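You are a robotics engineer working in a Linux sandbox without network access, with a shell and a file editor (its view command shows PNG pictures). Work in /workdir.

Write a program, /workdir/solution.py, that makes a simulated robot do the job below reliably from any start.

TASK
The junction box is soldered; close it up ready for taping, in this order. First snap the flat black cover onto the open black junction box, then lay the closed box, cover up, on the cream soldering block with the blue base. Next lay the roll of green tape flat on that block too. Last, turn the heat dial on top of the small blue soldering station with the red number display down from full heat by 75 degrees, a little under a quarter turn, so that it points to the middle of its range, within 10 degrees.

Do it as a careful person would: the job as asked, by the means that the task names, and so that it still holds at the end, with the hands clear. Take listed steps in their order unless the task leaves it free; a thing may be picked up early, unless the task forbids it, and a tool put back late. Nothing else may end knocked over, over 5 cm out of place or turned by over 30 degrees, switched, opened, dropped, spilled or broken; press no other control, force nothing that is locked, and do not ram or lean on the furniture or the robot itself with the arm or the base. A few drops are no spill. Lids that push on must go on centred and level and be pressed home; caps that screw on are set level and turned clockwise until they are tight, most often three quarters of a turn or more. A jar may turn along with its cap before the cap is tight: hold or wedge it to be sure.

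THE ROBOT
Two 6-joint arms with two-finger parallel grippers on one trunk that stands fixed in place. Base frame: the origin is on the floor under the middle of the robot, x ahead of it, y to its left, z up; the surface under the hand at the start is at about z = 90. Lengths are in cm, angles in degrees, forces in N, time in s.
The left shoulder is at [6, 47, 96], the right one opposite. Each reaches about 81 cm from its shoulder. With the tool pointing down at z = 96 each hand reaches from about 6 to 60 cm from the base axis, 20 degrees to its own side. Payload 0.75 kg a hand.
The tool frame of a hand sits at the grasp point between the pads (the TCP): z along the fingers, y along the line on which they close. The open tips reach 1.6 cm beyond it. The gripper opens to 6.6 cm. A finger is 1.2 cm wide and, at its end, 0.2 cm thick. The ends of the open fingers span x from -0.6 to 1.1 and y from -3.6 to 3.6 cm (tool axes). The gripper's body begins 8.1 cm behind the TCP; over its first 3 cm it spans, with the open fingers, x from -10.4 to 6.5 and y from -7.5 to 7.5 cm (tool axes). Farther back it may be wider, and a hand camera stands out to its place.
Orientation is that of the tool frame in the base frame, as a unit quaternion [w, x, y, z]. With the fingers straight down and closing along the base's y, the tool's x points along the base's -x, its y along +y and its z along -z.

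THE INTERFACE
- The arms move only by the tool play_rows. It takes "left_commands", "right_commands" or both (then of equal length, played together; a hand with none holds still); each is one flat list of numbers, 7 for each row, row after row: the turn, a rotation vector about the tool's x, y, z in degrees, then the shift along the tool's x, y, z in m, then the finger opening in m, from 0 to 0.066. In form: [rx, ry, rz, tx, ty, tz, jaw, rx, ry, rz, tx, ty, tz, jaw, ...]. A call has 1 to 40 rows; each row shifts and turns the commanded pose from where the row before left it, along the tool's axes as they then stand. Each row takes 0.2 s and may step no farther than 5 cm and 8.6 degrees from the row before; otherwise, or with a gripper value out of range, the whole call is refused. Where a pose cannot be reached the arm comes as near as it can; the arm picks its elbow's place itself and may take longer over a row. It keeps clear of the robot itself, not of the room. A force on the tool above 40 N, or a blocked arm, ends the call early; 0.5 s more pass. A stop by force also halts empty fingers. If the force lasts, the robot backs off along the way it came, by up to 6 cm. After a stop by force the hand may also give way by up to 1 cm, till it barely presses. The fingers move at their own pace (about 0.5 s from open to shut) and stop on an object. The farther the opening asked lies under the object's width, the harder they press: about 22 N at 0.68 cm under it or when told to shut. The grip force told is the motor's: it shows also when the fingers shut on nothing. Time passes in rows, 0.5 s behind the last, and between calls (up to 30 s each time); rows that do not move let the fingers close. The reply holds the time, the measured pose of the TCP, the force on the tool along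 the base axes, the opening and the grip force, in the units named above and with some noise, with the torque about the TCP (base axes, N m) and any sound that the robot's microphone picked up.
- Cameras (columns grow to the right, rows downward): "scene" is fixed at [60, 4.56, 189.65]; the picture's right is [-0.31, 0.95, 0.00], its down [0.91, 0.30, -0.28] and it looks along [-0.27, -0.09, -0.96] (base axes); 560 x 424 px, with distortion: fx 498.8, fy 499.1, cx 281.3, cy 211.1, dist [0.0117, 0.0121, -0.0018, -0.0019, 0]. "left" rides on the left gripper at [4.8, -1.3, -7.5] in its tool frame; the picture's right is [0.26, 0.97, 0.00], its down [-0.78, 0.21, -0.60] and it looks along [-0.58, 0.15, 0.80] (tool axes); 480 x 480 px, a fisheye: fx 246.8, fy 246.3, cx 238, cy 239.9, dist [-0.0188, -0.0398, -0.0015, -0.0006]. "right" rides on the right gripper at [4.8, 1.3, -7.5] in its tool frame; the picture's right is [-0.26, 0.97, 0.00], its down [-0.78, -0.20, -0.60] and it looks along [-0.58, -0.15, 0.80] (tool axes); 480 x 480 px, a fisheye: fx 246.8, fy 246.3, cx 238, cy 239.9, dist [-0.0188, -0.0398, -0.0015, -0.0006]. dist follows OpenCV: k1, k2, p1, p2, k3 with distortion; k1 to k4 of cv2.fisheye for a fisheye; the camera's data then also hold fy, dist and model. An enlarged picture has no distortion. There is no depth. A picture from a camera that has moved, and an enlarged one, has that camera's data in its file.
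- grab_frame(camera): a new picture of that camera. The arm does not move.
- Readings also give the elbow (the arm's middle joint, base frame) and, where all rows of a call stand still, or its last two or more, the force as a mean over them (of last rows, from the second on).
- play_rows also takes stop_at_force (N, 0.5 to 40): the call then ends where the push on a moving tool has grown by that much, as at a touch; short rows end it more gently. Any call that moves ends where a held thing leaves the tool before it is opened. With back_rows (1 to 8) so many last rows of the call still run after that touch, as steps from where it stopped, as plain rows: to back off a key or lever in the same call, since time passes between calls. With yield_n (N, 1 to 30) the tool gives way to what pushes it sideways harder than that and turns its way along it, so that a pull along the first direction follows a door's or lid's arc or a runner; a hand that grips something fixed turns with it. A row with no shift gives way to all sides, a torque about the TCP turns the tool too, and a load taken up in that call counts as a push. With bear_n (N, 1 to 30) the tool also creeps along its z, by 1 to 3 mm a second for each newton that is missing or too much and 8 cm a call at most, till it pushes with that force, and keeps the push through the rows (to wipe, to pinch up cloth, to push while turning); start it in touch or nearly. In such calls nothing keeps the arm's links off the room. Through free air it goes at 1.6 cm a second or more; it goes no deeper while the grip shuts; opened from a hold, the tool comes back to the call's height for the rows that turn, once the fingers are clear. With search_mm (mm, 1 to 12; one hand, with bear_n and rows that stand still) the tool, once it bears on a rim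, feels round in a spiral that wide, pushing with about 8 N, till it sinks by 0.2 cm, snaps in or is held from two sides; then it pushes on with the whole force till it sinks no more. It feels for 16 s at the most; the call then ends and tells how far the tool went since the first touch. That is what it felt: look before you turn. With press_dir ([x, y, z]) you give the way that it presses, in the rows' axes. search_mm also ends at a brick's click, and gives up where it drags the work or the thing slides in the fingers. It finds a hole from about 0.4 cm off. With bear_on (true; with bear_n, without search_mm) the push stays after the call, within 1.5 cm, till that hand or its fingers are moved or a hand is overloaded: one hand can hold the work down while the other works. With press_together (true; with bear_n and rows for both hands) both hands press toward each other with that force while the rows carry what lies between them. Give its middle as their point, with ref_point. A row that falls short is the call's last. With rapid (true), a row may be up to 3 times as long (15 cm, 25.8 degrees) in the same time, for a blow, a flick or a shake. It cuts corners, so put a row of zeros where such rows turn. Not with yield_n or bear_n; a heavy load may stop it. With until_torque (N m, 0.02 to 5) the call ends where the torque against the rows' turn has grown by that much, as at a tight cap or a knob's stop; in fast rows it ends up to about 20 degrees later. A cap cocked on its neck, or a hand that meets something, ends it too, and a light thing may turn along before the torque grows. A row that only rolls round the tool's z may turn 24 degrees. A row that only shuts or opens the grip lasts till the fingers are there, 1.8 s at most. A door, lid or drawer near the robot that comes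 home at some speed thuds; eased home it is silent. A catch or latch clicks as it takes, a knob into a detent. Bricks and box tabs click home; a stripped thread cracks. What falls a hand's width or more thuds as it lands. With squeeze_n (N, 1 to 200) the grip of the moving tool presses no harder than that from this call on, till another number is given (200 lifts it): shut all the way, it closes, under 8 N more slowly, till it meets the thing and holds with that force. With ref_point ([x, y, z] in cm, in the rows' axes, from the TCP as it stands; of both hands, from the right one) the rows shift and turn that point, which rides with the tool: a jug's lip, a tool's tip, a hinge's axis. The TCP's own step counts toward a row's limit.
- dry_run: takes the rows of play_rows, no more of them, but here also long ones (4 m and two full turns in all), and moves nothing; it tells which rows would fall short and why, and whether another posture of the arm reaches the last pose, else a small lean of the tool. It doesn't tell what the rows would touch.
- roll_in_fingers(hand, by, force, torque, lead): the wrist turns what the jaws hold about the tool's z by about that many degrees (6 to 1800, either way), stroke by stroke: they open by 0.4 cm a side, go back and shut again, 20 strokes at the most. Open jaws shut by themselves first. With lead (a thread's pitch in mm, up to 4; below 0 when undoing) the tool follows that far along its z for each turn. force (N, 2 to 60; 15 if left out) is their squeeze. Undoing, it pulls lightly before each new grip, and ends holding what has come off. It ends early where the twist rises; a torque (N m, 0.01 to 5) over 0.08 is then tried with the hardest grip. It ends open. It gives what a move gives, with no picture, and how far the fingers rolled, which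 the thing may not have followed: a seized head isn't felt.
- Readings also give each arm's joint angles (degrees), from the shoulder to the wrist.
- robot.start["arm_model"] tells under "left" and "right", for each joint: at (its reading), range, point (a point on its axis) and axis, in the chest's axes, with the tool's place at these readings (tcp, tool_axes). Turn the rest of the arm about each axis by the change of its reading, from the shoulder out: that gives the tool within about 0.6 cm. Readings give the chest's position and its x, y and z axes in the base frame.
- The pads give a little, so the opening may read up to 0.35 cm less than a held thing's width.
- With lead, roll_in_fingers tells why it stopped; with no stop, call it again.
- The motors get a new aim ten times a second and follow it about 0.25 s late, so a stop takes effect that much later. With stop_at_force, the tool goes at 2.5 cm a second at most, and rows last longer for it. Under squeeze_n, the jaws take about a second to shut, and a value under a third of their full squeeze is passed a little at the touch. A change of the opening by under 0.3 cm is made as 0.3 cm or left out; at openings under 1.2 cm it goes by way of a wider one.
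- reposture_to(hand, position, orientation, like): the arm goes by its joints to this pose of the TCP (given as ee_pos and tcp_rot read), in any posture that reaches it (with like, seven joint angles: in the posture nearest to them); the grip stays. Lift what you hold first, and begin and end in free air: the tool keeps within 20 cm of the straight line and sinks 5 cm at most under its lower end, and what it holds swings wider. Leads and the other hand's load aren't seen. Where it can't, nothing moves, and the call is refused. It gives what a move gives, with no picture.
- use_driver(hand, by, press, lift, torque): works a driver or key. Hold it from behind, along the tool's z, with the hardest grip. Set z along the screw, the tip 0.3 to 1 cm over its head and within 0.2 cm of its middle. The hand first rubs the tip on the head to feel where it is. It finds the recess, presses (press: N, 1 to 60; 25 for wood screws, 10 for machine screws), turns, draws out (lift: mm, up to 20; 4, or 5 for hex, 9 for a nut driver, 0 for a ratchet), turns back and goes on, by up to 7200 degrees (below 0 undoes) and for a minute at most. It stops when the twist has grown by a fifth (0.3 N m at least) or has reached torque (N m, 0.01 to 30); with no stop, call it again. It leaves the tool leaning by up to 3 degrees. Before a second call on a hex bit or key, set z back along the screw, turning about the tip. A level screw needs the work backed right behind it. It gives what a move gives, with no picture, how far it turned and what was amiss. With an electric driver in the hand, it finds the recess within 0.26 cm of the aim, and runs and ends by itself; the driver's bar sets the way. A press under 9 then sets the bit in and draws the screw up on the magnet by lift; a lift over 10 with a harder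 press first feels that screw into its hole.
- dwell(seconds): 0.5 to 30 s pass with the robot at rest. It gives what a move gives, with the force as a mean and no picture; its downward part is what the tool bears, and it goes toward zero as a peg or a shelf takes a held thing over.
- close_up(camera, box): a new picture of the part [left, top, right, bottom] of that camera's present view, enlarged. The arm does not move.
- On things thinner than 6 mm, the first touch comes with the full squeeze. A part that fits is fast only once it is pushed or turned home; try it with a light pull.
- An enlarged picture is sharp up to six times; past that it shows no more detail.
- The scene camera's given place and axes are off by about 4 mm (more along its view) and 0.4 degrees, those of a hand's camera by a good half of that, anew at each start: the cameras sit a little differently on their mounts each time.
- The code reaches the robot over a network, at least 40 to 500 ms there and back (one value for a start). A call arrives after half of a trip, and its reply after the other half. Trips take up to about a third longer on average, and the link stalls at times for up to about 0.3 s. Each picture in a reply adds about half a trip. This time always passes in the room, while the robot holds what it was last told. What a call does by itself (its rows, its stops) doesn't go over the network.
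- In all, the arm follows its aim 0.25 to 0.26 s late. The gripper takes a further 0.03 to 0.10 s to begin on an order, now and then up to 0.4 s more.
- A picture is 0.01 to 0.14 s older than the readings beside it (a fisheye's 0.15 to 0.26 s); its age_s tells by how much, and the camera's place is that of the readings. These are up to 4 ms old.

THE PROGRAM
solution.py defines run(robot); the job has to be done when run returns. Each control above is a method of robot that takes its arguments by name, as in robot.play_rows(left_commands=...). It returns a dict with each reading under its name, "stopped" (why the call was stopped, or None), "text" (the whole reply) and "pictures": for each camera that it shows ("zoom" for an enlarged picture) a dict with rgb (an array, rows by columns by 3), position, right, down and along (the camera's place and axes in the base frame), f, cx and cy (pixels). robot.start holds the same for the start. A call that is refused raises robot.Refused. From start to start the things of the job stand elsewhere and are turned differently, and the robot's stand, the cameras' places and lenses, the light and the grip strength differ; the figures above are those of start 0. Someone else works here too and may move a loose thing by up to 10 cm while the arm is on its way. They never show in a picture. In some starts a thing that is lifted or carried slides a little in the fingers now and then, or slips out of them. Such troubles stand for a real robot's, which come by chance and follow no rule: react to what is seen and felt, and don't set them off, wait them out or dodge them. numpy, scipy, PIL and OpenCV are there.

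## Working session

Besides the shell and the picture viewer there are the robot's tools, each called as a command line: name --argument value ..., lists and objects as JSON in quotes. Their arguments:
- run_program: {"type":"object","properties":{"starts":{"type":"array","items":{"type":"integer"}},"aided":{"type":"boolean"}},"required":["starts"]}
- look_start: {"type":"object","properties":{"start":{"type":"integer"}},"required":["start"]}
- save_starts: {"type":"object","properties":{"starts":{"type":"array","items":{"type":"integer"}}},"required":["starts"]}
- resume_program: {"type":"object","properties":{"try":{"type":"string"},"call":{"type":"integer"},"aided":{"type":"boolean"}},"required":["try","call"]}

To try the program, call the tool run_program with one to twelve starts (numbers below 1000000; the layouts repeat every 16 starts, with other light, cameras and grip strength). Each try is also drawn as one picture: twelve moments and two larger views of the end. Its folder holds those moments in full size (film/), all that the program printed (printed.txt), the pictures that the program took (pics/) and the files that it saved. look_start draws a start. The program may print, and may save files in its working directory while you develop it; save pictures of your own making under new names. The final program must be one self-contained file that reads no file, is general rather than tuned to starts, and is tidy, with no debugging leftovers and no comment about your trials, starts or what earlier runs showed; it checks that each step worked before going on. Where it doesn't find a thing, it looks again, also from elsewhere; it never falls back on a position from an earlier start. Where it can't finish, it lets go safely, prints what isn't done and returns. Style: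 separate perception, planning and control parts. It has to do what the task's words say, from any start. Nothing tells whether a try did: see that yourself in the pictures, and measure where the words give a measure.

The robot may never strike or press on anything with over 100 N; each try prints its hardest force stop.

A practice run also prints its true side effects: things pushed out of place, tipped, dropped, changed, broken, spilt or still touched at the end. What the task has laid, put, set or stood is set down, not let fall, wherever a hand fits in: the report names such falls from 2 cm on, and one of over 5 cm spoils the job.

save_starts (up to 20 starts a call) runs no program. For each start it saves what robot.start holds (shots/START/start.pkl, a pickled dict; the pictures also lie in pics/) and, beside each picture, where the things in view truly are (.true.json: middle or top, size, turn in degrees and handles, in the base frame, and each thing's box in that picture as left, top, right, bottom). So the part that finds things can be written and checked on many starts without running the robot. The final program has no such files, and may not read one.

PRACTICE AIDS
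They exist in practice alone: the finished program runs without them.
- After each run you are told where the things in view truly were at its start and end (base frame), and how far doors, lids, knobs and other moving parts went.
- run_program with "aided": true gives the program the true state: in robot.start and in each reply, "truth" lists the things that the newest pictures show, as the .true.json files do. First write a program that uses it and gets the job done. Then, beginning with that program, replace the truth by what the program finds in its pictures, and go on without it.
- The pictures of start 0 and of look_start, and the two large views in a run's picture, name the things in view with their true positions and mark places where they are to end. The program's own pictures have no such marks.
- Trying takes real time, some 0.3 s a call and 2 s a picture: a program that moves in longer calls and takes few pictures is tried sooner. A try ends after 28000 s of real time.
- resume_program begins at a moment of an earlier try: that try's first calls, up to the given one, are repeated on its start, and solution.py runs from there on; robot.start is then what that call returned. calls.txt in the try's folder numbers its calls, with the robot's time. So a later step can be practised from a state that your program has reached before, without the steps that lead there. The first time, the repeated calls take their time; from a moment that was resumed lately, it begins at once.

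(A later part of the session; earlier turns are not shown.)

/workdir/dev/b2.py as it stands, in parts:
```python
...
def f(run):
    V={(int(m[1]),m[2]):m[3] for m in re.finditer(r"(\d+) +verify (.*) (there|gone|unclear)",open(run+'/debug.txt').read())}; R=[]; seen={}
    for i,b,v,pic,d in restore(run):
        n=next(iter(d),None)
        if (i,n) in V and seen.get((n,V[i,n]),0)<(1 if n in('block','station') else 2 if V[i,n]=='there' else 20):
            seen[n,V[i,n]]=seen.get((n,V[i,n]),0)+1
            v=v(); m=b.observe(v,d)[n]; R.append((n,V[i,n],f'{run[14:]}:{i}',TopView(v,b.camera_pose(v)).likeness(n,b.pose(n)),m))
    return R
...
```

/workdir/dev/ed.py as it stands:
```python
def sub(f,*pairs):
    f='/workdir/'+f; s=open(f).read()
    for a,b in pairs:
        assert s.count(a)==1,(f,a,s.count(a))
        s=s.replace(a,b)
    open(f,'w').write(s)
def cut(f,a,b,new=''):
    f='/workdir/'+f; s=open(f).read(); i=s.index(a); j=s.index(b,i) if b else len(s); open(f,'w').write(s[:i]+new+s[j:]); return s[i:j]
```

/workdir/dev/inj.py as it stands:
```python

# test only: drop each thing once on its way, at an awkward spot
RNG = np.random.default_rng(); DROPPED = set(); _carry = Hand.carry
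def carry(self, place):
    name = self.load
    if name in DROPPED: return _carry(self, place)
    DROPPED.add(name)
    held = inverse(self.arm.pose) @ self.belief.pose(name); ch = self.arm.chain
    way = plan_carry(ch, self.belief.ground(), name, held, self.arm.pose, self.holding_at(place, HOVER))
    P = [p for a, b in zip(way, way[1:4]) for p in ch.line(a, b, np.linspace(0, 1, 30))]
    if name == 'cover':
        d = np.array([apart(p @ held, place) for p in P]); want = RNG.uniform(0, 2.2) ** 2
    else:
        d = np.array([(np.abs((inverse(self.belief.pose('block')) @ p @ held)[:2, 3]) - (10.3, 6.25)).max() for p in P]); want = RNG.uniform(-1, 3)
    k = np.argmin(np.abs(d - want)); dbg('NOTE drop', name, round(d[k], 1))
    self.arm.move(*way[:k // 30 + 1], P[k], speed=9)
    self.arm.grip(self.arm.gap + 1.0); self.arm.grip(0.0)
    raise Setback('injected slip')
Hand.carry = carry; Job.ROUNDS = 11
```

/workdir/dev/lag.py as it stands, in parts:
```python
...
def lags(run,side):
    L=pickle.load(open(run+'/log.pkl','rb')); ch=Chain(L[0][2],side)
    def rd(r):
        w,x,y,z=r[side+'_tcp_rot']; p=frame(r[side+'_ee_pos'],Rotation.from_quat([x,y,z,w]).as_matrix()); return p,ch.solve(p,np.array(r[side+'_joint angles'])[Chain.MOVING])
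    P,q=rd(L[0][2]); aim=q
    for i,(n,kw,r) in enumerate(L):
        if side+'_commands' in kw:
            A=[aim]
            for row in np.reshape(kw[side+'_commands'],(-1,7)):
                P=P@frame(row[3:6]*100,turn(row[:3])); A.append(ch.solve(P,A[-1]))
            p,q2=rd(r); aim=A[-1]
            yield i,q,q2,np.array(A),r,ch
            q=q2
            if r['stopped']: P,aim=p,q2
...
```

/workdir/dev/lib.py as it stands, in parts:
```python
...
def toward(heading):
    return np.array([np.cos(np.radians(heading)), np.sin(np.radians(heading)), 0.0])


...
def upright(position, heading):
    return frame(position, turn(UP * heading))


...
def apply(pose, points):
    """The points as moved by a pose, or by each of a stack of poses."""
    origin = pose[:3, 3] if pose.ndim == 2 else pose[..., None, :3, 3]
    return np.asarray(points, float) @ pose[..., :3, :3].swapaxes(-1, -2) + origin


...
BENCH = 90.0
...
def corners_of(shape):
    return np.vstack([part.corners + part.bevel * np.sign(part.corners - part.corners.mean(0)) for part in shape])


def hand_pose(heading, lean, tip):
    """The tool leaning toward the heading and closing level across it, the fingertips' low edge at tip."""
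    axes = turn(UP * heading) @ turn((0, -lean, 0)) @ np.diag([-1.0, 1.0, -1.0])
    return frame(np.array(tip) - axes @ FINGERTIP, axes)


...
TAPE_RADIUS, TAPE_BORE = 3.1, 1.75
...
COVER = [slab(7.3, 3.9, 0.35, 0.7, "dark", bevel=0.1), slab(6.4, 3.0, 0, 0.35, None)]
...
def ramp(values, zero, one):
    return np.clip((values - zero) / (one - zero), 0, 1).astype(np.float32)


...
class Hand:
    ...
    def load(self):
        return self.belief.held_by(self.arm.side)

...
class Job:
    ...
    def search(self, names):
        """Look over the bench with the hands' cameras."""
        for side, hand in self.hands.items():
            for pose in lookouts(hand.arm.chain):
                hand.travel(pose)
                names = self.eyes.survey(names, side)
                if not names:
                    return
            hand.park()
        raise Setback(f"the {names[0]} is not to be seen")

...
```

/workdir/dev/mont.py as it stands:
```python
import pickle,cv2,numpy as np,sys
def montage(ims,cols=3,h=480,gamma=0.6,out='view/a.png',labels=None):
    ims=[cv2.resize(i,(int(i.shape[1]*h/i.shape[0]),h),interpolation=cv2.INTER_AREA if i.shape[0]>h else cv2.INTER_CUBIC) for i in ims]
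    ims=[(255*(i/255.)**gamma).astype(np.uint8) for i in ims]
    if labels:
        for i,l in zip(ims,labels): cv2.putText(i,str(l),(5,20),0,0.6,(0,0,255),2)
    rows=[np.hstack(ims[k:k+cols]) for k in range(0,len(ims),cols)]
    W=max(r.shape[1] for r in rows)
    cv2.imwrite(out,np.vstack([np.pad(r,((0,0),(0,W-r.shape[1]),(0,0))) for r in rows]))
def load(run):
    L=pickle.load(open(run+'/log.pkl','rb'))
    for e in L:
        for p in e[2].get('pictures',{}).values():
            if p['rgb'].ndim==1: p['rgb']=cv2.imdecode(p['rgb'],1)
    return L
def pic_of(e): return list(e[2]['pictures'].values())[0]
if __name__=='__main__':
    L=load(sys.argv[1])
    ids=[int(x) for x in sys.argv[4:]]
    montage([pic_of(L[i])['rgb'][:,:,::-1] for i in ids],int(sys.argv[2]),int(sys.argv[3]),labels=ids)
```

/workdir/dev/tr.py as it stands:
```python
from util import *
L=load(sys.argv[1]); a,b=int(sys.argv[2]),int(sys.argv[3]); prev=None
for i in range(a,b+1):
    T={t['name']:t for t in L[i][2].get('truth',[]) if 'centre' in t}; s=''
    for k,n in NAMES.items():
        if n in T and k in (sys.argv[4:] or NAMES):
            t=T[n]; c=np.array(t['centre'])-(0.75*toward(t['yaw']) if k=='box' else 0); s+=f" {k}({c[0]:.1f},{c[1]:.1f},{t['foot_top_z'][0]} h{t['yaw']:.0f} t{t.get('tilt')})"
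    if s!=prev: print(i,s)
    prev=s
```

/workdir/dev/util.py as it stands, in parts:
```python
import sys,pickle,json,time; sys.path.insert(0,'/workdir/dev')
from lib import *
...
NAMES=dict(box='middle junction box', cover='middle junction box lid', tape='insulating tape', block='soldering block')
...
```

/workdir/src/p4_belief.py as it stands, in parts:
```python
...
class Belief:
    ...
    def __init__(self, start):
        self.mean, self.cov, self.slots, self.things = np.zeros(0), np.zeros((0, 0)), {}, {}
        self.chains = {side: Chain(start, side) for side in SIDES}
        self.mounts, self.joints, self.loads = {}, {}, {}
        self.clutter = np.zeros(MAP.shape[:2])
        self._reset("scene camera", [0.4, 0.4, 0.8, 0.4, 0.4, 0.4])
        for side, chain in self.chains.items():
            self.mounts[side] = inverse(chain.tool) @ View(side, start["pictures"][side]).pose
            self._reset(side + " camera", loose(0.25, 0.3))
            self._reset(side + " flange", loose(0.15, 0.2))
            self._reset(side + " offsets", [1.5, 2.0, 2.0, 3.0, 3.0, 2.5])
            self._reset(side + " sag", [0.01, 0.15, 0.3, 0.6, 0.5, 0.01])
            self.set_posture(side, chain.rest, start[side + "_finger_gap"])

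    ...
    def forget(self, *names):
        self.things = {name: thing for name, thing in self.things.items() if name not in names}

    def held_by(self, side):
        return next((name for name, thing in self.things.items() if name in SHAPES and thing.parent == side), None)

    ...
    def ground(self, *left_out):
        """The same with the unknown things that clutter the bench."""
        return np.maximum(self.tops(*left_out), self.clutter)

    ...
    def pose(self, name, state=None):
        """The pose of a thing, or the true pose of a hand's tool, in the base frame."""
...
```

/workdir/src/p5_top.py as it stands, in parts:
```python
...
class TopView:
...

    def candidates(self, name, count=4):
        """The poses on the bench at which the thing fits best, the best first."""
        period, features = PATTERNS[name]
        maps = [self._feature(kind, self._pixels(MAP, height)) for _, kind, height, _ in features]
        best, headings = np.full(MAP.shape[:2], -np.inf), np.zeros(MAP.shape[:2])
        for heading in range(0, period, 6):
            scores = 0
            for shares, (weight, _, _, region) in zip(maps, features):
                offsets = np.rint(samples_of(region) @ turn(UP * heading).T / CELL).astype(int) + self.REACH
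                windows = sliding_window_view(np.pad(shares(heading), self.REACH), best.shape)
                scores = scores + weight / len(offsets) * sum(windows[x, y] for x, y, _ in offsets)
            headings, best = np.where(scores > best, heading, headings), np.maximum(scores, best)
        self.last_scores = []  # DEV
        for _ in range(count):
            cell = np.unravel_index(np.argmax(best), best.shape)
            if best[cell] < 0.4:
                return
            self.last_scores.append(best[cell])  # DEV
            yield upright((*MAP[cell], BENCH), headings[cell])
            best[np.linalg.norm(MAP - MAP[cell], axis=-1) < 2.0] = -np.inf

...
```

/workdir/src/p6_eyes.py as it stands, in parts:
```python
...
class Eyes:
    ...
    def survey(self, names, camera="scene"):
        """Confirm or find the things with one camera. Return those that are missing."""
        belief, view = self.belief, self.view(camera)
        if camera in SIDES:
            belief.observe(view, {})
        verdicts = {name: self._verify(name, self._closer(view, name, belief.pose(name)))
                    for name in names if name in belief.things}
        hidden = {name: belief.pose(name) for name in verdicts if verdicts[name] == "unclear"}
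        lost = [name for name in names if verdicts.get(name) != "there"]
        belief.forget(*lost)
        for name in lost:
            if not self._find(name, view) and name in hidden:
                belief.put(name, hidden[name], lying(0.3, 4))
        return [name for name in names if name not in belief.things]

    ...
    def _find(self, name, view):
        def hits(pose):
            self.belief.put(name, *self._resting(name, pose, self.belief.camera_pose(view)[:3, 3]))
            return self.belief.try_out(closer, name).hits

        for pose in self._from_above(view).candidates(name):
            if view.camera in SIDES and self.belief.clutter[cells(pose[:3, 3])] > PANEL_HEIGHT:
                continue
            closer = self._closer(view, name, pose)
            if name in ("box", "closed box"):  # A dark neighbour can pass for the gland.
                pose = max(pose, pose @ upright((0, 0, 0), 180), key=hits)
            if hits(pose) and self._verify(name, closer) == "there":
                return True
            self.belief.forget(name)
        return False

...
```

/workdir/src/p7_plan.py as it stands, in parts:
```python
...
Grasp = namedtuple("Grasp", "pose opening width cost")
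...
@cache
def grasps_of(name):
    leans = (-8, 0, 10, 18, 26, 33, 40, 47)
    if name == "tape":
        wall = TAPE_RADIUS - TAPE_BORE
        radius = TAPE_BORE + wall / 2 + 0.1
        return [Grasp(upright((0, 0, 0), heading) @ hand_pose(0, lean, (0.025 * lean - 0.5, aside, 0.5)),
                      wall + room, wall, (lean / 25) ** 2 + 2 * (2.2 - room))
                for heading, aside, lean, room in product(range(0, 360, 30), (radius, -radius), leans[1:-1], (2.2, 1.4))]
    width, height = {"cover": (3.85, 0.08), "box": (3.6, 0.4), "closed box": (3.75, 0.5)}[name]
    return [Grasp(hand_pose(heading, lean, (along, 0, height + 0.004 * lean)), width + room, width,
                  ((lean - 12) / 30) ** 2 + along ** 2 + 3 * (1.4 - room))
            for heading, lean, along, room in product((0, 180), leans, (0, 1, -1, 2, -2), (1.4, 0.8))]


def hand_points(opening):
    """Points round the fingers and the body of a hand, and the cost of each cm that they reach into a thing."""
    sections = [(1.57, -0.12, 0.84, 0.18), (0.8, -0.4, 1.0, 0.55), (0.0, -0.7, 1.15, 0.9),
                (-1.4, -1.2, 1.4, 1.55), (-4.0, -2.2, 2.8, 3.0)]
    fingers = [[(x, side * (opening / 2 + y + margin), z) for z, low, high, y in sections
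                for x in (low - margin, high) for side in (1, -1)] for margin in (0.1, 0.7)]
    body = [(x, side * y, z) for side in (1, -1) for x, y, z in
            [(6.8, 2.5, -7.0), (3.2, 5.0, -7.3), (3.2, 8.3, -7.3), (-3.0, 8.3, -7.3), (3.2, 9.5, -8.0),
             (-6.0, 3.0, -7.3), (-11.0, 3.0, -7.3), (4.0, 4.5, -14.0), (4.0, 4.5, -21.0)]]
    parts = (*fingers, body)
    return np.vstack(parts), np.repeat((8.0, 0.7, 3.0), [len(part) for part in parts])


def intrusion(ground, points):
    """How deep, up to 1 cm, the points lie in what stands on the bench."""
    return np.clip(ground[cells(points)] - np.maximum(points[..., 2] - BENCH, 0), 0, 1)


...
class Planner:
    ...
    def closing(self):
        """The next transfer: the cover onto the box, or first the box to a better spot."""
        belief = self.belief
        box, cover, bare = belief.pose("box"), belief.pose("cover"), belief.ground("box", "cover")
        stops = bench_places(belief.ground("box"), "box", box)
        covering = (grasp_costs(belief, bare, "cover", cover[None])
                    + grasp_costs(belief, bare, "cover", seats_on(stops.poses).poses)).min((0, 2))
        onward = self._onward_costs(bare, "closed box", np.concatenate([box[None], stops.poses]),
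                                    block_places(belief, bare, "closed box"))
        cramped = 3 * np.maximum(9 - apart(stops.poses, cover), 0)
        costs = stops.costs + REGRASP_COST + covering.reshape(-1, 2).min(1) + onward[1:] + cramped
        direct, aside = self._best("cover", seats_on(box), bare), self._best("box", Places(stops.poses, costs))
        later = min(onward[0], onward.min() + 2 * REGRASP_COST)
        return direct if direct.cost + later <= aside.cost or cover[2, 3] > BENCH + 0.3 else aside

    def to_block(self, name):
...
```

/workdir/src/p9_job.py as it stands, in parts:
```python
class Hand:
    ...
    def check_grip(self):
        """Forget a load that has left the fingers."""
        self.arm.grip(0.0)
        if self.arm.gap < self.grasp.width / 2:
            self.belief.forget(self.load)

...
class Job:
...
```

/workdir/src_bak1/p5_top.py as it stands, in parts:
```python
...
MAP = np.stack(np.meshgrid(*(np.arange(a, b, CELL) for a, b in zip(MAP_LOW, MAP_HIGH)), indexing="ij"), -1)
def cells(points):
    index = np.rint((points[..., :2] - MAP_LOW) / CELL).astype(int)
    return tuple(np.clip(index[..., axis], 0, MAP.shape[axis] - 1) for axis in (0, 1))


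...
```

```bash
cd /workdir && cat > dev/d.py <<'EOF'
from util import *
import re
# after each injected drop: true poses and what was found
for run in sys.argv[1:]:
    L=pickle.load(open(run+'/log.pkl','rb')); txt=open(run+'/debug.txt').read().split('\n'); print('==',run)
    for k,l in enumerate(txt):
        if 'NOTE drop' in l or ('!!' in l and 'left the tool' in l):
            i=int(l.split()[0]); n=re.sub(r'.*drop | [-\d.]+$','',l); T={}
            for e in L[i:i+6]: T.update({t['name']:t for t in e[2].get('truth',[]) if 'centre' in t})
            s=f'{i} '
            for m in (['cover','box'] if n=='cover' else [n.split()[-1]] if 'NOTE' in l else ['cover','box','tape']):
                t=T.get(NAMES[m])
                if t: c=np.array(t['centre'])-(0.75*toward(t['yaw']) if m=='box' else 0); s+=f"{m}({c[0]:.1f},{c[1]:.1f},z{c[2]:.1f} h{t['yaw']:.0f} t{t.get('tilt')}) "
            for l2 in txt[k+1:]:
                if 'verify' in l2 and n.split()[-1] in l2 and (n in l2) or 'PLAN' in l2: s+='| '+re.sub(r' +',' ',l2.replace('verify','')).split(' to ')[0]
                if 'PLAN' in l2 or 'not to be seen' in l2: break
            print(s[:330])
EOF
python3 dev/d.py runs/023_*
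```

```text
== runs/023_start22
24 cover(32.3,3.3,z90.9 h-99 t25) box(36.1,0.1,z90.8 h93 t0) | 38 cover gone 0.53 (32.50,3.75,90.00 h90 t0)| 39 cover unclear 0.53 (21.00,42.00,90.00 h90 t0)| 40 cover unclear 0.46 (45.00,-9.00,90.00 h0 t0)| 41 cover unclear 0.67 (56.00,-6.75,90.00 h0 t0)| 43 cover there 0.85 (32.74,3.75,90.00 h81 t0)| 52 cover unclear 0.35 (32.
66 box(42.2,2.8,z90.8 h123 t0) | 80 box there 0.96 (42.62,3.41,90.00 h123 t0)| 80 PLAN cover cost 0.8 left lean 18 x 0 open 5.2
122 box(44.2,4.4,z91.1 h112 t5) | 140 closed box there 1.06 (44.59,4.98,90.00 h112 t0)| 140 PLAN closed box cost 2.3 left lean 33 x 0 open 5.2
175 tape(46.8,19.1,z92.4 h96 t28) | 188 tape there 1.00 (47.79,19.72,91.74 h0 t30)| 188 PLAN tape cost 1.0 left lean 10 x -0 open 3.6
== runs/023_start28
23 cover(37.7,6.2,z91.9 h-74 t0) box(37.7,6.2,z90.8 h106 t0) | 41 cover there 0.83 (37.71,6.38,91.66 h107 t0)| 41 PLAN cover cost 0.2 left lean 10 x 0 open 5.2
84 box(50.2,10.7,z91.9 h123 t23) | 102 closed box there 0.97 (50.34,11.20,90.86 h124 t22)| 102 PLAN closed box cost 1.9 left lean 26 x 0 open 5.2
136 tape(50.0,22.2,z92.2 h25 t26) | 149 tape there 1.00 (50.17,22.51,91.53 h1 t26)| 149 PLAN tape cost 1.2 left lean 10 x -2 open 3.6
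== runs/023_start29
23 cover(40.5,2.3,z92.0 h-105 t0) box(40.1,1.9,z90.8 h75 t0) | 41 cover there 0.90 (40.07,2.23,91.31 h75 t0)| 41 PLAN cover cost 1.3 left lean 26 x 0 open 5.2
82 box(53.3,11.6,z92.8 h129 t0) | 100 closed box there 0.95 (52.99,11.60,92.03 h129 t4)| 100 PLAN closed box cost 0.7 left lean 26 x 0 open 5.2
138 tape(46.5,22.1,z91.9 h68 t20) | 151 tape there 1.00 (46.70,22.15,91.04 h-4 t18)| 151 PLAN tape cost 0.6 left lean 10 x -1 open 3.6
== runs/023_start30
23 cover(34.9,3.9,z91.2 h-55 t37) box(39.4,5.4,z90.8 h169 t0) | 37 cover unclear 0.43 (19.00,44.50,90.00 h90 t0)| 38 cover unclear 0.27 (73.72,-10.97,100.31 h0 t0)| 39 cover unclear 0.45 (19.00,41.50,90.00 h90 t0)| 40 cover unclear 0.67 (71.25,51.75,90.00 h90 t0)| 42 cover there 0.95 (34.29,4.15,91.25 h125 t33)| 51 cover there 0
== runs/023_start31
23 cover(40.2,4.2,z92.0 h-103 t0) box(41.3,4.1,z90.8 h-106 t0) | 41 cover there 0.97 (39.54,4.35,91.55 h77 t0)| 41 PLAN cover cost 1.1 left lean 18 x 0 open 5.2
78 box(48.6,9.6,z91.2 h-85 t11) | 96 closed box there 1.01 (48.08,9.95,89.94 h-85 t8)| 96 PLAN closed box cost 5.5 left lean 33 x 2 open 5.2
130 tape(51.7,23.9,z92.0 h-75 t21) | 143 tape there 1.00 (51.34,23.95,91.10 h2 t20)| 143 PLAN tape cost 2.2 left lean 10 x -0 open 3.6
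== runs/023_start32
28 cover(36.5,2.7,z91.2 h-155 t37) box(40.6,0.8,z90.8 h-167 t0) | 42 cover unclear 0.63 (70.25,48.75,90.00 h90 t0)| 43 cover unclear 0.61 (70.25,51.00,90.00 h90 t0)| 44 cover unclear 0.61 (70.25,53.00,90.00 h90 t0)| 45 cover unclear 0.61 (72.75,50.25,90.00 h90 t0)| 47 cover there 0.96 (36.53,3.25,91.12 h25 t35)| 56 cover there 0
```

```bash
cd /workdir && cat > /tmp/e6.py <<'EOF'
import sys; sys.path.insert(0,'/workdir/dev')
from ed import *
cut('src/p7_plan.py','@cache\ndef grasps_of','def hand_points','''@cache
def grasps_of(name):
    """The tape is taken by its wall, the others across their width, and the open box also by its gland."""
    leans = (-8, 0, 10, 18, 26, 33, 40, 47)
    if name == "tape":
        wall = TAPE_RADIUS - TAPE_BORE
        asides = np.array([1, -1]) * (TAPE_BORE + wall / 2 + 0.1)
        return [Grasp(upright((0, 0, 0), heading) @ hand_pose(0, lean, (0.025 * lean - 0.5, aside, 0.5)),
                      wall + room, wall, (lean / 25) ** 2 + 2 * (2.2 - room))
                for heading, aside, lean, room in product(range(0, 360, 30), asides, leans[1:-1], (2.2, 1.4))]
    width, height = {"cover": (3.85, 0.08), "box": (3.6, 0.4), "closed box": (3.75, 0.5)}[name]
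    grasps = [Grasp(hand_pose(heading, lean, (along, 0, height + max(0.004 * lean, -0.017 * lean))),
                    width + room, width, ((lean - 12) / 30) ** 2 + along ** 2 + 3 * (1.4 - room))
              for heading, lean, along, room in product((0, 180), leans, (0, 1, -1, 2, -2), (1.4, 0.8))]
    if name == "box":
        grasps += [Grasp(hand_pose(180, lean, (4.9, 0, 0.3)), 2.6, 1.2, 5) for lean in leans[1:-1]]
        grasps += [Grasp(hand_pose(0, lean, (4.2, 0, 0.4)), 2.6, 1.2, 5) for lean in leans[:3]]
    return grasps


''')
sub('src/p7_plan.py',
('''the points lie in what stands on the bench."""
    return np.clip(ground[cells(points)] - np.maximum(points[..., 2] - BENCH, 0), 0, 1)''','''the points lie in the bench or in what stands on it."""
    return np.clip(ground[cells(points)] + BENCH - points[..., 2], 0, 1)'''),
('''        return direct if direct.cost + later <= aside.cost or cover[2, 3] > BENCH + 0.3 else aside
''','''        rides_on_box = apply(cover, corners_of(COVER))[:, 2].min() > BENCH + 0.7
        return direct if direct.cost + later <= aside.cost or rides_on_box else aside
'''))
sub('src/p4_belief.py',
("self.mounts, self.joints, self.loads = {}, {}, {}","self.mounts, self.joints, self.loads, self.last_places = {}, {}, {}, {}"),
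('''    def held_by(self, side):''','''    def lose(self, *names):
        """Forget the things, all but where they were last."""
        self.last_places.update({name: self.pose(name)[:2, 3] for name in names if name in self.things})
        self.forget(*names)

    def held_by(self, side):'''))
sub('src/p5_top.py',
('''    def candidates(self, name, count=4):
        """The poses on the bench at which the thing fits best, the best first."""''','''    def candidates(self, name, near=None, count=5):
        """The poses on the bench at which the thing fits best, the best first. Those far from near count less."""'''),
('''        self.last_scores = []  # DEV
''','''        if near is not None:
            best -= 0.3 * ramp(np.linalg.norm(MAP - near, axis=-1), 8, 30)
        self.last_scores = []  # DEV
'''),("best[cell] < 0.4","best[cell] < 0.35"))
sub('src/p6_eyes.py',("belief.forget(*lost)","belief.lose(*lost)"),
(".candidates(name):",".candidates(name, self.belief.last_places.get(name)):"))
sub('src/p9_job.py',("self.belief.forget(self.load)","self.belief.lose(self.load)"))
sub('dev/inj.py',("RNG.uniform(0, 2.2) ** 2","RNG.uniform(2.2, 4.8)"),("DROPPED = set()","DROPPED = {'box', 'tape'}"),("RNG.uniform(-1, 3)","RNG.uniform(-0.3, 1.8)"))
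EOF
python3 /tmp/e6.py; cat >> dev/inj.py <<'EOF'
_init = Job.__init__
def init(self, robot): _init(self, robot); self.steps = self.steps[:2]
Job.__init__ = init; Job.ROUNDS = 8
EOF
dev/build.sh dev/rec.py dev/inj.py
```

```text
(no output)
```

run_program --starts '[30,32,33,34,35,36,37,39]' --aided true

```text
start 30: the program ran to its end; ended at 544 s after 225 calls; force stops 0; side effects: none; picture: runs/024_start30/film.png
truly, at the start (base frame, cm): middle junction box middle [38.7, 5.5, 90.8], turned 169.0 degrees; soldering block top [54.0, 14.0, 92.0], turned -92.0 degrees; insulating tape middle [41.3, 18.9, 90.9], turned 88.0 degrees; soldering heat dial middle [68.0, -15.0, 98.5], turned to 75.0 degrees (shut -75.0, open 75.0); flux dish middle [32.0, 20.0, 91.4], turned -90.0 degrees; soldering iron cord middle [40.1, -17.2, 90.8]; soldering iron middle [48.7, -8.3, 95.0], turned -90.0 degrees; middle junction box lid middle [32.0, 4.0, 90.3], turned -90.0 degrees; soldering iron stand middle [50.7, -8.5, 93.6], turned -90.0 degrees; soldering block middle [54.0, 14.0, 91.0], turned -92.0 degrees; soldering tip cleaner middle [54.5, -1.5, 92.1], turned -90.0 degrees; test button middle [60.5, 37.5, 105.6], slid to -0.0 (shut 0.0, open 0.5); grey bench drawer middle [40.2, 15.0, 73.9], slid to 0.0 (shut 0.0, open 36.0); cell tester power switch middle [60.5, 43.5, 105.7], turned to 8.0 degrees (shut 8.0, open -8.0); cell tester drawer middle [60.2, 47.5, 93.1], slid to 0.0 (shut 0.0, open 16.5)
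truly, at the end (base frame, cm): middle junction box middle [39.8, 0.4, 90.8], turned 177.0 degrees; soldering block top [54.0, 14.0, 92.0], turned -92.0 degrees; insulating tape middle [41.3, 18.9, 90.9], turned 88.0 degrees; soldering heat dial middle [68.0, -15.0, 98.5], turned to 75.0 degrees (shut -75.0, open 75.0); flux dish middle [32.0, 20.0, 91.4], turned -90.0 degrees; cell tester power switch middle [60.5, 43.5, 105.7], turned to 8.0 degrees (shut 8.0, open -8.0); test button middle [60.5, 37.5, 105.6], slid to -0.0 (shut 0.0, open 0.5); soldering iron cord middle [40.1, -17.2, 90.8]
truly, parts that move: soldering heat dial turns from -75 (shut) to 75 (open) degrees: 75 at the start, 75 to 75 on the way, 75 at the end; test button slides from 0 (shut) to 5 (open) mm: -0 at the start, -0 to -0 on the way, -0 at the end; grey bench drawer slides from 0 (shut) to 360 (open) mm: 0 at the start, 0 to 0 on the way, 0 at the end; cell tester power switch turns from 8 (shut) to -8 (open) degrees: 8 at the start, 8 to 8 on the way, 8 at the end; cell tester drawer slides from 0 (shut) to 165 (open) mm: 0 at the start, 0 to 0 on the way, 0 at the end; stop button slides from 0 (shut) to 5 (open) mm: -0 at the start, -0 to -0 on the way, -0 at the end; start button slides from 0 (shut) to 5 (open) mm: -0 at the start, -0 to -0 on the way, -0 at the end; roller dial turns from -60 (shut) to 60 (open) degrees: 0 at the start, 0 to 0 on the way, 0 at the end
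Setback: the box is not where it was
Setback: injected slip
Setback: the left arm stopped: stopped in row 2 (left hand): the held thing left the tool; the commanded pose is now the measured one
Setback: the box is not to be seen
Setback: the box is not to be seen
Setback: the box is not to be seen
Setback: the box is not to be seen
Setback: the box is not to be seen
Not done: snap the cover onto the box.
Not done: lay the closed box on the block.

start 32: the program ran to its end; ended at 224 s after 147 calls; force stops 0; side effects: none; picture: runs/024_start32/film.png
truly, at the start (base frame, cm): middle junction box middle [39.9, 0.6, 90.8], turned -167.0 degrees; soldering block top [57.5, 14.7, 92.0], turned -91.0 degrees; insulating tape middle [43.8, 25.3, 90.9], turned 168.0 degrees; soldering heat dial middle [68.0, -15.0, 98.5], turned to 75.0 degrees (shut -75.0, open 75.0); flux dish middle [32.0, 20.0, 91.4], turned -90.0 degrees; middle junction box lid middle [32.0, 4.0, 90.3], turned -90.0 degrees; soldering iron middle [48.8, -8.3, 95.0], turned -90.0 degrees; soldering iron cord middle [40.1, -17.2, 90.8]; soldering iron stand middle [50.8, -8.5, 93.6], turned -90.0 degrees; soldering block middle [57.5, 14.7, 91.0], turned -91.0 degrees; soldering tip cleaner middle [54.5, -1.5, 92.1], turned -90.0 degrees; test button middle [60.5, 37.5, 105.6], slid to -0.0 (shut 0.0, open 0.5); cell tester power switch middle [60.5, 43.5, 105.7], turned to 8.0 degrees (shut 8.0, open -8.0); grey bench drawer middle [40.2, 15.0, 73.9], slid to 0.0 (shut 0.0, open 36.0)
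truly, at the end (base frame, cm): middle junction box middle [56.8, 11.2, 92.8], turned 134.0 degrees; soldering block top [57.5, 14.7, 92.0], turned -91.0 degrees; insulating tape middle [43.8, 25.3, 90.9], turned 168.0 degrees; soldering heat dial middle [68.0, -15.0, 98.5], turned to 75.0 degrees (shut -75.0, open 75.0); flux dish middle [32.0, 20.0, 91.4], turned -90.0 degrees; test button middle [60.5, 37.5, 105.6], slid to -0.0 (shut 0.0, open 0.5); cell tester power switch middle [60.5, 43.5, 105.7], turned to 8.0 degrees (shut 8.0, open -8.0); soldering iron cord middle [40.1, -17.2, 90.8]
truly, parts that move: soldering heat dial turns from -75 (shut) to 75 (open) degrees: 75 at the start, 75 to 75 on the way, 75 at the end; test button slides from 0 (shut) to 5 (open) mm: -0 at the start, -0 to -0 on the way, -0 at the end; cell tester power switch turns from 8 (shut) to -8 (open) degrees: 8 at the start, 8 to 8 on the way, 8 at the end; grey bench drawer slides from 0 (shut) to 360 (open) mm: 0 at the start, 0 to 0 on the way, 0 at the end
Setback: injected slip
Setback: injected slip

start 33: the program ran to its end; ended at 228 s after 144 calls; force stops 0; side effects: none; picture: runs/024_start33/film.png
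truly, at the start (base frame, cm): middle junction box middle [40.3, 1.4, 90.8], turned -131.0 degrees; soldering block top [54.0, 14.0, 92.0], turned -92.0 degrees; insulating tape middle [39.9, 18.7, 90.9], turned -178.0 degrees; soldering heat dial middle [68.0, -15.0, 98.5], turned to 75.0 degrees (shut -75.0, open 75.0); middle junction box lid middle [32.0, 4.0, 90.3], turned -90.0 degrees; soldering iron middle [48.8, -8.3, 95.0], turned -90.0 degrees; flux dish middle [32.0, 20.0, 91.4], turned -90.0 degrees; soldering iron cord middle [40.1, -17.2, 90.8]; soldering iron stand middle [50.8, -8.5, 93.6], turned -90.0 degrees; soldering tip cleaner middle [54.5, -1.5, 92.1], turned -90.0 degrees; soldering block middle [54.0, 14.0, 91.0], turned -92.0 degrees; grey bench drawer middle [40.2, 15.0, 73.9], slid to 0.0 (shut 0.0, open 36.0); test button middle [60.5, 37.5, 105.6], slid to -0.0 (shut 0.0, open 0.5)
truly, at the end (base frame, cm): middle junction box middle [54.2, 9.1, 92.8], turned -47.0 degrees; soldering block top [54.0, 14.0, 92.0], turned -92.0 degrees; insulating tape middle [39.9, 18.7, 90.9], turned -178.0 degrees; soldering heat dial middle [68.0, -15.0, 98.5], turned to 75.0 degrees (shut -75.0, open 75.0); flux dish middle [32.0, 20.0, 91.4], turned -90.0 degrees; soldering iron cord middle [40.1, -17.2, 90.8]
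truly, parts that move: soldering heat dial turns from -75 (shut) to 75 (open) degrees: 75 at the start, 75 to 75 on the way, 75 at the end; grey bench drawer slides from 0 (shut) to 360 (open) mm: 0 at the start, 0 to 0 on the way, 0 at the end; test button slides from 0 (shut) to 5 (open) mm: -0 at the start, -0 to -0 on the way, -0 at the end; cell tester power switch turns from 8 (shut) to -8 (open) degrees: 8 at the start, 8 to 8 on the way, 8 at the end; cell tester drawer slides from 0 (shut) to 165 (open) mm: 0 at the start, 0 to 0 on the way, 0 at the end; stop button slides from 0 (shut) to 5 (open) mm: -0 at the start, -0 to -0 on the way, -0 at the end
Setback: injected slip
Setback: injected slip

start 34: the program ran to its end; ended at 286 s after 190 calls; force stops 0; side effects: none; picture: runs/024_start34/film.png
truly, at the start (base frame, cm): middle junction box middle [39.6, -1.2, 90.8], turned 13.0 degrees; soldering block top [57.3, 11.4, 92.0], turned 79.0 degrees; insulating tape middle [41.0, 11.8, 90.9], turned -81.0 degrees; soldering heat dial middle [68.0, -20.0, 98.5], turned to 75.0 degrees (shut -75.0, open 75.0); middle junction box lid middle [32.0, -1.0, 90.3], turned -90.0 degrees; flux dish middle [32.0, 15.0, 91.4], turned -90.0 degrees; soldering iron middle [48.7, -13.3, 95.0], turned -90.0 degrees; soldering iron cord middle [40.1, -22.2, 90.8]; soldering iron stand middle [50.7, -13.5, 93.6], turned -90.0 degrees; soldering tip cleaner middle [54.5, -6.5, 92.1], turned -90.0 degrees; soldering block middle [57.3, 11.4, 91.0], turned 79.0 degrees; test button middle [60.5, 32.5, 105.6], slid to -0.0 (shut 0.0, open 0.5); grey bench drawer middle [40.2, 10.0, 73.9], slid to 0.0 (shut 0.0, open 36.0); cell tester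 power switch middle [60.5, 38.5, 105.7], turned to 8.0 degrees (shut 8.0, open -8.0)
truly, at the end (base frame, cm): middle junction box middle [55.7, 8.0, 92.8], turned 124.0 degrees; soldering block top [57.3, 11.4, 92.0], turned 79.0 degrees; insulating tape middle [41.0, 11.8, 90.9], turned -81.0 degrees; soldering heat dial middle [68.0, -20.0, 98.5], turned to 75.0 degrees (shut -75.0, open 75.0); soldering iron cord middle [40.1, -22.2, 90.8]; flux dish middle [32.0, 15.0, 91.4], turned -90.0 degrees; cell tester power switch middle [60.5, 38.5, 105.7], turned to 8.0 degrees (shut 8.0, open -8.0); test button middle [60.5, 32.5, 105.6], slid to -0.0 (shut 0.0, open 0.5); soldering iron middle [48.7, -13.3, 95.0], turned -90.0 degrees
truly, parts that move: soldering heat dial turns from -75 (shut) to 75 (open) degrees: 75 at the start, 75 to 75 on the way, 75 at the end; test button slides from 0 (shut) to 5 (open) mm: -0 at the start, -0 to -0 on the way, -0 at the end; grey bench drawer slides from 0 (shut) to 360 (open) mm: 0 at the start, 0 to 0 on the way, 0 at the end; cell tester power switch turns from 8 (shut) to -8 (open) degrees: 8 at the start, 8 to 8 on the way, 8 at the end; cell tester drawer slides from 0 (shut) to 165 (open) mm: 0 at the start, 0 to 0 on the way, 0 at the end
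Setback: the box is not where it was
Setback: injected slip
Setback: injected slip

start 35: the program ran to its end; ended at 268 s after 180 calls; force stops 0; side effects: none; picture: runs/024_start35/film.png
truly, at the start (base frame, cm): middle junction box middle [41.3, 18.4, 90.8], turned 165.0 degrees; soldering block top [59.3, 20.7, 92.0], turned 82.0 degrees; insulating tape middle [41.1, 34.1, 90.9], turned -26.0 degrees; soldering heat dial middle [68.0, -10.0, 98.5], turned to 75.0 degrees (shut -75.0, open 75.0); flux dish middle [32.0, 25.0, 91.4], turned -90.0 degrees; test button middle [60.5, 42.5, 105.6], slid to -0.0 (shut 0.0, open 0.5); cell tester power switch middle [60.5, 48.5, 105.7], turned to 8.0 degrees (shut 8.0, open -8.0); middle junction box lid middle [32.0, 9.0, 90.3], turned -90.0 degrees; soldering block middle [59.3, 20.7, 91.0], turned 82.0 degrees; cell tester drawer middle [60.2, 52.5, 93.1], slid to 0.0 (shut 0.0, open 16.5); cell tester middle [63.5, 52.5, 97.5], turned -90.0 degrees; soldering tip cleaner middle [54.5, 3.5, 92.1], turned -90.0 degrees; soldering iron middle [48.8, -3.3, 95.0], turned -90.0 degrees; soldering iron cord middle [40.1, -12.2, 90.8]
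truly, at the end (base frame, cm): middle junction box middle [58.3, 17.2, 92.8], turned 127.0 degrees; soldering block top [59.3, 20.7, 92.0], turned 82.0 degrees; insulating tape middle [41.1, 34.1, 90.9], turned -26.0 degrees; soldering heat dial middle [68.0, -10.0, 98.5], turned to 75.0 degrees (shut -75.0, open 75.0); flux dish middle [32.0, 25.0, 91.4], turned -90.0 degrees; test button middle [60.5, 42.5, 105.6], slid to -0.0 (shut 0.0, open 0.5); cell tester power switch middle [60.5, 48.5, 105.7], turned to 8.0 degrees (shut 8.0, open -8.0); soldering iron cord middle [40.1, -12.2, 90.8]
truly, parts that move: soldering heat dial turns from -75 (shut) to 75 (open) degrees: 75 at the start, 75 to 75 on the way, 75 at the end; test button slides from 0 (shut) to 5 (open) mm: -0 at the start, -0 to -0 on the way, -0 at the end; cell tester power switch turns from 8 (shut) to -8 (open) degrees: 8 at the start, 8 to 8 on the way, 8 at the end; cell tester drawer slides from 0 (shut) to 165 (open) mm: 0 at the start, 0 to 0 on the way, 0 at the end; grey bench drawer slides from 0 (shut) to 360 (open) mm: 0 at the start, 0 to 0 on the way, 0 at the end; cell tester probe bars slides from 0 (shut) to 16 (open) mm: -0 at the start, -0 to -0 on the way, -0 at the end
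Setback: injected slip
Setback: injected slip

start 36: the program ran to its end; ended at 188 s after 121 calls; force stops 0; side effects: none; picture: runs/024_start36/film.png
truly, at the start (base frame, cm): middle junction box middle [38.4, -2.8, 90.8], turned -59.0 degrees; soldering block top [57.6, 8.3, 92.0], turned -171.0 degrees; insulating tape middle [39.8, 8.6, 90.9], turned 88.0 degrees; soldering heat dial middle [68.0, -25.0, 98.5], turned to 75.0 degrees (shut -75.0, open 75.0); flux dish middle [32.0, 10.0, 91.4], turned -90.0 degrees; middle junction box lid middle [32.0, -6.0, 90.3], turned -90.0 degrees; soldering iron middle [48.7, -18.3, 95.0], turned -90.0 degrees; soldering iron cord middle [40.1, -27.2, 90.8]; soldering iron stand middle [50.7, -18.5, 93.6], turned -90.0 degrees; soldering tip cleaner middle [54.5, -11.5, 92.1], turned -90.0 degrees; soldering block middle [57.6, 8.3, 91.0], turned -171.0 degrees; grey bench drawer middle [40.2, 5.0, 73.9], slid to 0.0 (shut 0.0, open 36.0); test button middle [60.5, 27.5, 105.6], slid to -0.0 (shut 0.0, open 0.5); cell tester power switch middle [60.5, 33.5, 105.7], turned to 8.0 degrees (shut 8.0, open -8.0)
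truly, at the end (base frame, cm): middle junction box middle [62.1, 8.3, 92.8], turned -37.0 degrees; soldering block top [57.6, 8.3, 92.0], turned -171.0 degrees; insulating tape middle [39.8, 8.6, 90.9], turned 88.0 degrees; soldering heat dial middle [68.0, -25.0, 98.5], turned to 75.0 degrees (shut -75.0, open 75.0); soldering iron cord middle [40.1, -27.2, 90.8]; soldering iron middle [48.7, -18.3, 95.0], turned -90.0 degrees; cell tester power switch middle [60.5, 33.5, 105.7], turned to 8.0 degrees (shut 8.0, open -8.0); flux dish middle [32.0, 10.0, 91.4], turned -90.0 degrees; test button middle [60.5, 27.5, 105.6], slid to -0.0 (shut 0.0, open 0.5)
truly, parts that move: soldering heat dial turns from -75 (shut) to 75 (open) degrees: 75 at the start, 75 to 75 on the way, 75 at the end; grey bench drawer slides from 0 (shut) to 360 (open) mm: 0 at the start, 0 to 0 on the way, 0 at the end; test button slides from 0 (shut) to 5 (open) mm: -0 at the start, -0 to -0 on the way, -0 at the end; cell tester power switch turns from 8 (shut) to -8 (open) degrees: 8 at the start, 8 to 8 on the way, 8 at the end; cell tester drawer slides from 0 (shut) to 165 (open) mm: 0 at the start, 0 to 0 on the way, 0 at the end
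Setback: injected slip
Setback: injected slip

start 37: the program ran to its end; ended at 230 s after 162 calls; force stops 0; side effects: none; picture: runs/024_start37/film.png
truly, at the start (base frame, cm): middle junction box middle [43.6, 2.9, 90.8], turned -67.0 degrees; soldering block top [59.0, 14.0, 92.0], turned -92.0 degrees; insulating tape middle [45.5, 12.8, 90.9], turned 96.0 degrees; soldering heat dial middle [73.0, -15.0, 98.5], turned to 75.0 degrees (shut -75.0, open 75.0); flux dish middle [37.0, 20.0, 91.4], turned -90.0 degrees; middle junction box lid middle [37.0, 4.0, 90.3], turned -90.0 degrees; soldering iron cord middle [45.1, -17.2, 90.8]; soldering iron middle [53.7, -8.3, 95.0], turned -90.0 degrees; soldering iron stand middle [55.7, -8.5, 93.6], turned -90.0 degrees; soldering block middle [59.0, 14.0, 91.0], turned -92.0 degrees; soldering tip cleaner middle [59.5, -1.5, 92.1], turned -90.0 degrees; grey bench drawer middle [45.2, 15.0, 73.9], slid to 0.0 (shut 0.0, open 36.0); test button middle [65.5, 37.5, 105.6], slid to -0.0 (shut 0.0, open 0.5); cell tester power switch middle [65.5, 43.5, 105.7], turned to 8.0 degrees (shut 8.0, open -8.0)
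truly, at the end (base frame, cm): middle junction box middle [43.6, 2.9, 90.8], turned -67.0 degrees; soldering block top [59.0, 14.0, 92.0], turned -92.0 degrees; insulating tape middle [45.5, 12.8, 90.9], turned 96.0 degrees; soldering heat dial middle [73.0, -15.0, 98.5], turned to 75.0 degrees (shut -75.0, open 75.0); flux dish middle [37.0, 20.0, 91.4], turned -90.0 degrees; soldering iron cord middle [45.1, -17.2, 90.8]
truly, parts that move: soldering heat dial turns from -75 (shut) to 75 (open) degrees: 75 at the start, 75 to 75 on the way, 75 at the end; grey bench drawer slides from 0 (shut) to 360 (open) mm: 0 at the start, 0 to 0 on the way, 0 at the end; test button slides from 0 (shut) to 5 (open) mm: -0 at the start, -0 to -0 on the way, -0 at the end; cell tester power switch turns from 8 (shut) to -8 (open) degrees: 8 at the start, 8 to 8 on the way, 8 at the end
Setback: injected slip
Setback: the fingers did not get round the cover
Setback: the cover is not where it was
Setback: the cover is not where it was
Setback: the cover is not where it was
Setback: the cover is not where it was
Setback: the cover is not where it was
Setback: the cover is not where it was
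Not done: snap the cover onto the box.
Not done: lay the closed box on the block.

start 39: the program ran to its end; ended at 290 s after 186 calls; force stops 0; side effects: none; picture: runs/024_start39/film.png
truly, at the start (base frame, cm): middle junction box middle [38.7, 7.5, 90.8], turned 75.0 degrees; soldering block top [61.0, 24.1, 92.0], turned -99.0 degrees; insulating tape middle [45.5, 25.3, 90.9], turned -143.0 degrees; soldering heat dial middle [68.0, -10.0, 98.5], turned to 75.0 degrees (shut -75.0, open 75.0); flux dish middle [32.0, 25.0, 91.4], turned -90.0 degrees; middle junction box lid middle [32.0, 9.0, 90.3], turned -90.0 degrees; soldering iron middle [48.7, -3.3, 95.0], turned -90.0 degrees; soldering iron cord middle [40.1, -12.2, 90.8]; soldering iron stand middle [50.7, -3.5, 93.6], turned -90.0 degrees; soldering tip cleaner middle [54.5, 3.5, 92.1], turned -90.0 degrees; soldering block middle [61.0, 24.1, 91.0], turned -99.0 degrees; grey bench drawer middle [40.2, 20.0, 73.9], slid to 0.0 (shut 0.0, open 36.0); test button middle [60.5, 42.5, 105.6], slid to -0.0 (shut 0.0, open 0.5); cell tester power switch middle [60.5, 48.5, 105.7], turned to 8.0 degrees (shut 8.0, open -8.0)
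truly, at the end (base frame, cm): middle junction box middle [50.6, 16.1, 91.7], turned 115.0 degrees; soldering block top [61.0, 24.1, 92.0], turned -99.0 degrees; insulating tape middle [45.5, 25.3, 90.9], turned -143.0 degrees; soldering heat dial middle [68.0, -10.0, 98.5], turned to 75.0 degrees (shut -75.0, open 75.0); flux dish middle [32.0, 25.0, 91.4], turned -90.0 degrees; test button middle [60.5, 42.5, 105.6], slid to -0.0 (shut 0.0, open 0.5); cell tester power switch middle [60.5, 48.5, 105.7], turned to 8.0 degrees (shut 8.0, open -8.0); soldering iron cord middle [40.1, -12.2, 90.8]
truly, parts that move: soldering heat dial turns from -75 (shut) to 75 (open) degrees: 75 at the start, 75 to 75 on the way, 75 at the end; grey bench drawer slides from 0 (shut) to 360 (open) mm: 0 at the start, 0 to 0 on the way, 0 at the end; test button slides from 0 (shut) to 5 (open) mm: -0 at the start, -0 to -0 on the way, -0 at the end; cell tester power switch turns from 8 (shut) to -8 (open) degrees: 8 at the start, 8 to 8 on the way, 8 at the end
Setback: injected slip
Setback: injected slip
Setback: the closed box is not where it was
Setback: the closed box is not where it was
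Setback: the closed box is not where it was
Not done: lay the closed box on the block.
```

```bash
cd /workdir && python3 dev/d.py runs/024_* | cut -c1-260; python3 dev/tr.py runs/024_start30 50 75 box cover
```

```text
== runs/024_start30
39 cover(35.2,2.5,z91.2 h-38 t16) box(40.5,-0.9,z90.8 h177 t0) | 53 cover there 0.97 (34.17,2.54,90.38 h141 t15)| 53 PLAN cover cost 4.7 left lean 26 x 0 open 4.7
74 cover(40.5,0.4,z91.9 h-3 t0) box(40.5,0.4,z90.8 h177 t0) tape(41.3,18.9,z90.9 h88 t0) 
== runs/024_start32
23 cover(36.0,2.1,z91.2 h-146 t37) box(40.6,0.8,z90.8 h-167 t0) | 37 cover there 0.95 (36.05,3.08,90.19 h34 t37)| 37 PLAN cover cost 39.5 left lean 26 x 0 open 4.7
102 box(48.6,4.8,z91.9 h156 t19) | 121 closed box there 0.98 (48.99,5.42,90.37 h156 t17)| 121 PLAN closed box cost 1.1 left lean 33 x 0 open 5.2
== runs/024_start33
23 cover(36.9,4.5,z90.3 h-139 t0) box(40.8,2.0,z90.8 h-131 t0) | 37 cover there 0.93 (36.51,4.57,90.00 h41 t0)| 37 PLAN box cost 12.5 right lean 18 x 0 open 5.0
100 box(44.0,5.7,z91.1 h-78 t7) | 119 closed box there 1.00 (43.55,5.64,90.20 h-78 t6)| 119 PLAN closed box cost 1.6 left lean 26 x 0 open 5.2
== runs/024_start34
65 cover(39.1,-0.1,z90.3 h-104 t0) box(43.3,0.7,z90.8 h75 t0) | 79 cover there 0.97 (38.73,-0.01,90.00 h76 t0)| 79 PLAN box cost 10.9 right lean 26 x 0 open 5.0
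147 box(46.3,3.6,z91.1 h113 t4) | 166 closed box there 0.89 (45.74,3.41,89.85 h113 t2)| 166 PLAN closed box cost 1.9 left lean 40 x 0 open 5.2
== runs/024_start35
24 cover(38.8,14.9,z90.3 h-15 t0) box(42.0,18.2,z90.8 h165 t0) | 38 cover there 0.97 (37.73,15.35,90.00 h165 t0)| 38 PLAN box cost 9.6 left lean 26 x 0 open 5.0
108 box(50.1,19.0,z91.8 h145 t18) | 127 closed box there 1.03 (49.66,19.22,90.93 h145 t17)| 127 PLAN closed box cost 2.3 left lean 18 x 0 open 5.2
== runs/024_start36
27 cover(33.2,-5.1,z90.3 h-66 t0) box(38.0,-2.2,z90.8 h-59 t0) | 41 cover there 1.00 (33.44,-4.56,90.00 h114 t0)| 41 PLAN cover cost 1.1 left lean 26 x 0 open 5.2
78 box(45.7,1.8,z91.7 h-61 t36) | 97 closed box there 0.99 (46.20,2.34,90.69 h-61 t30)| 97 PLAN closed box cost 4.6 left lean 40 x 0 open 5.2
== runs/024_start37
25 cover(39.8,4.2,z91.2 h-79 t37) box(43.3,3.6,z90.8 h-67 t0) | 39 cover there 0.98 (39.52,4.11,90.59 h101 t37)| 39 PLAN cover cost 22.2 left lean 26 x 0 open 4.7
== runs/024_start39
24 cover(34.7,8.4,z90.3 h-101 t0) box(38.5,6.8,z90.8 h75 t0) | 38 cover there 0.98 (34.43,8.22,90.00 h79 t0)| 38 PLAN box cost 10.3 left lean 26 x 0 open 5.0
103 box(50.9,15.4,z91.7 h115 t35) | 122 closed box unclear 0.59 (50.29,14.70,90.21 h108 t8)| 123 closed box unclear 0.67 (56.75,-3.50,90.00 h0 t0)| 124 closed box unclear 0.53 (45.00,-3.25,90.00 h0 t0)| 125 closed box gone 0.43 (49.29,16.44,90.21 h-66 t4)| 126
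50  box(40.5,-0.9,90.0 h177 t0)
54  box(40.5,-0.9,90.0 h177 t0) cover(35.2,2.5,89.9 h-38 t16)
62  box(40.5,-0.9,90.0 h176 t0) cover(35.1,2.5,89.8 h-39 t16)
63  box(40.4,-0.9,90.0 h176 t0) cover(34.9,2.4,91.6 h-39 t16)
65  box(40.4,-0.9,90.0 h176 t0) cover(40.2,-1.0,92.9 h-2 t1)
67  box(40.4,-0.9,90.0 h176 t0) cover(40.2,-1.0,91.7 h-4 t1)
68  box(40.4,-0.9,90.0 h176 t0) cover(40.5,-0.9,92.0 h-3 t1)
70  box(40.4,-0.9,90.0 h177 t0) cover(40.5,-0.9,91.6 h-4 t1)
71  box(40.3,-0.5,90.0 h177 t0) cover(40.4,-0.5,91.6 h-4 t1)
72  box(40.3,-0.5,90.0 h177 t0) cover(40.6,-1.0,92.5 h-4 t1)
73  box(40.3,-0.5,90.0 h177 t0) cover(40.5,-1.0,92.5 h-4 t1)
74  box(40.5,0.4,90.0 h177 t0) cover(40.5,0.4,91.5 h-3 t0)
```

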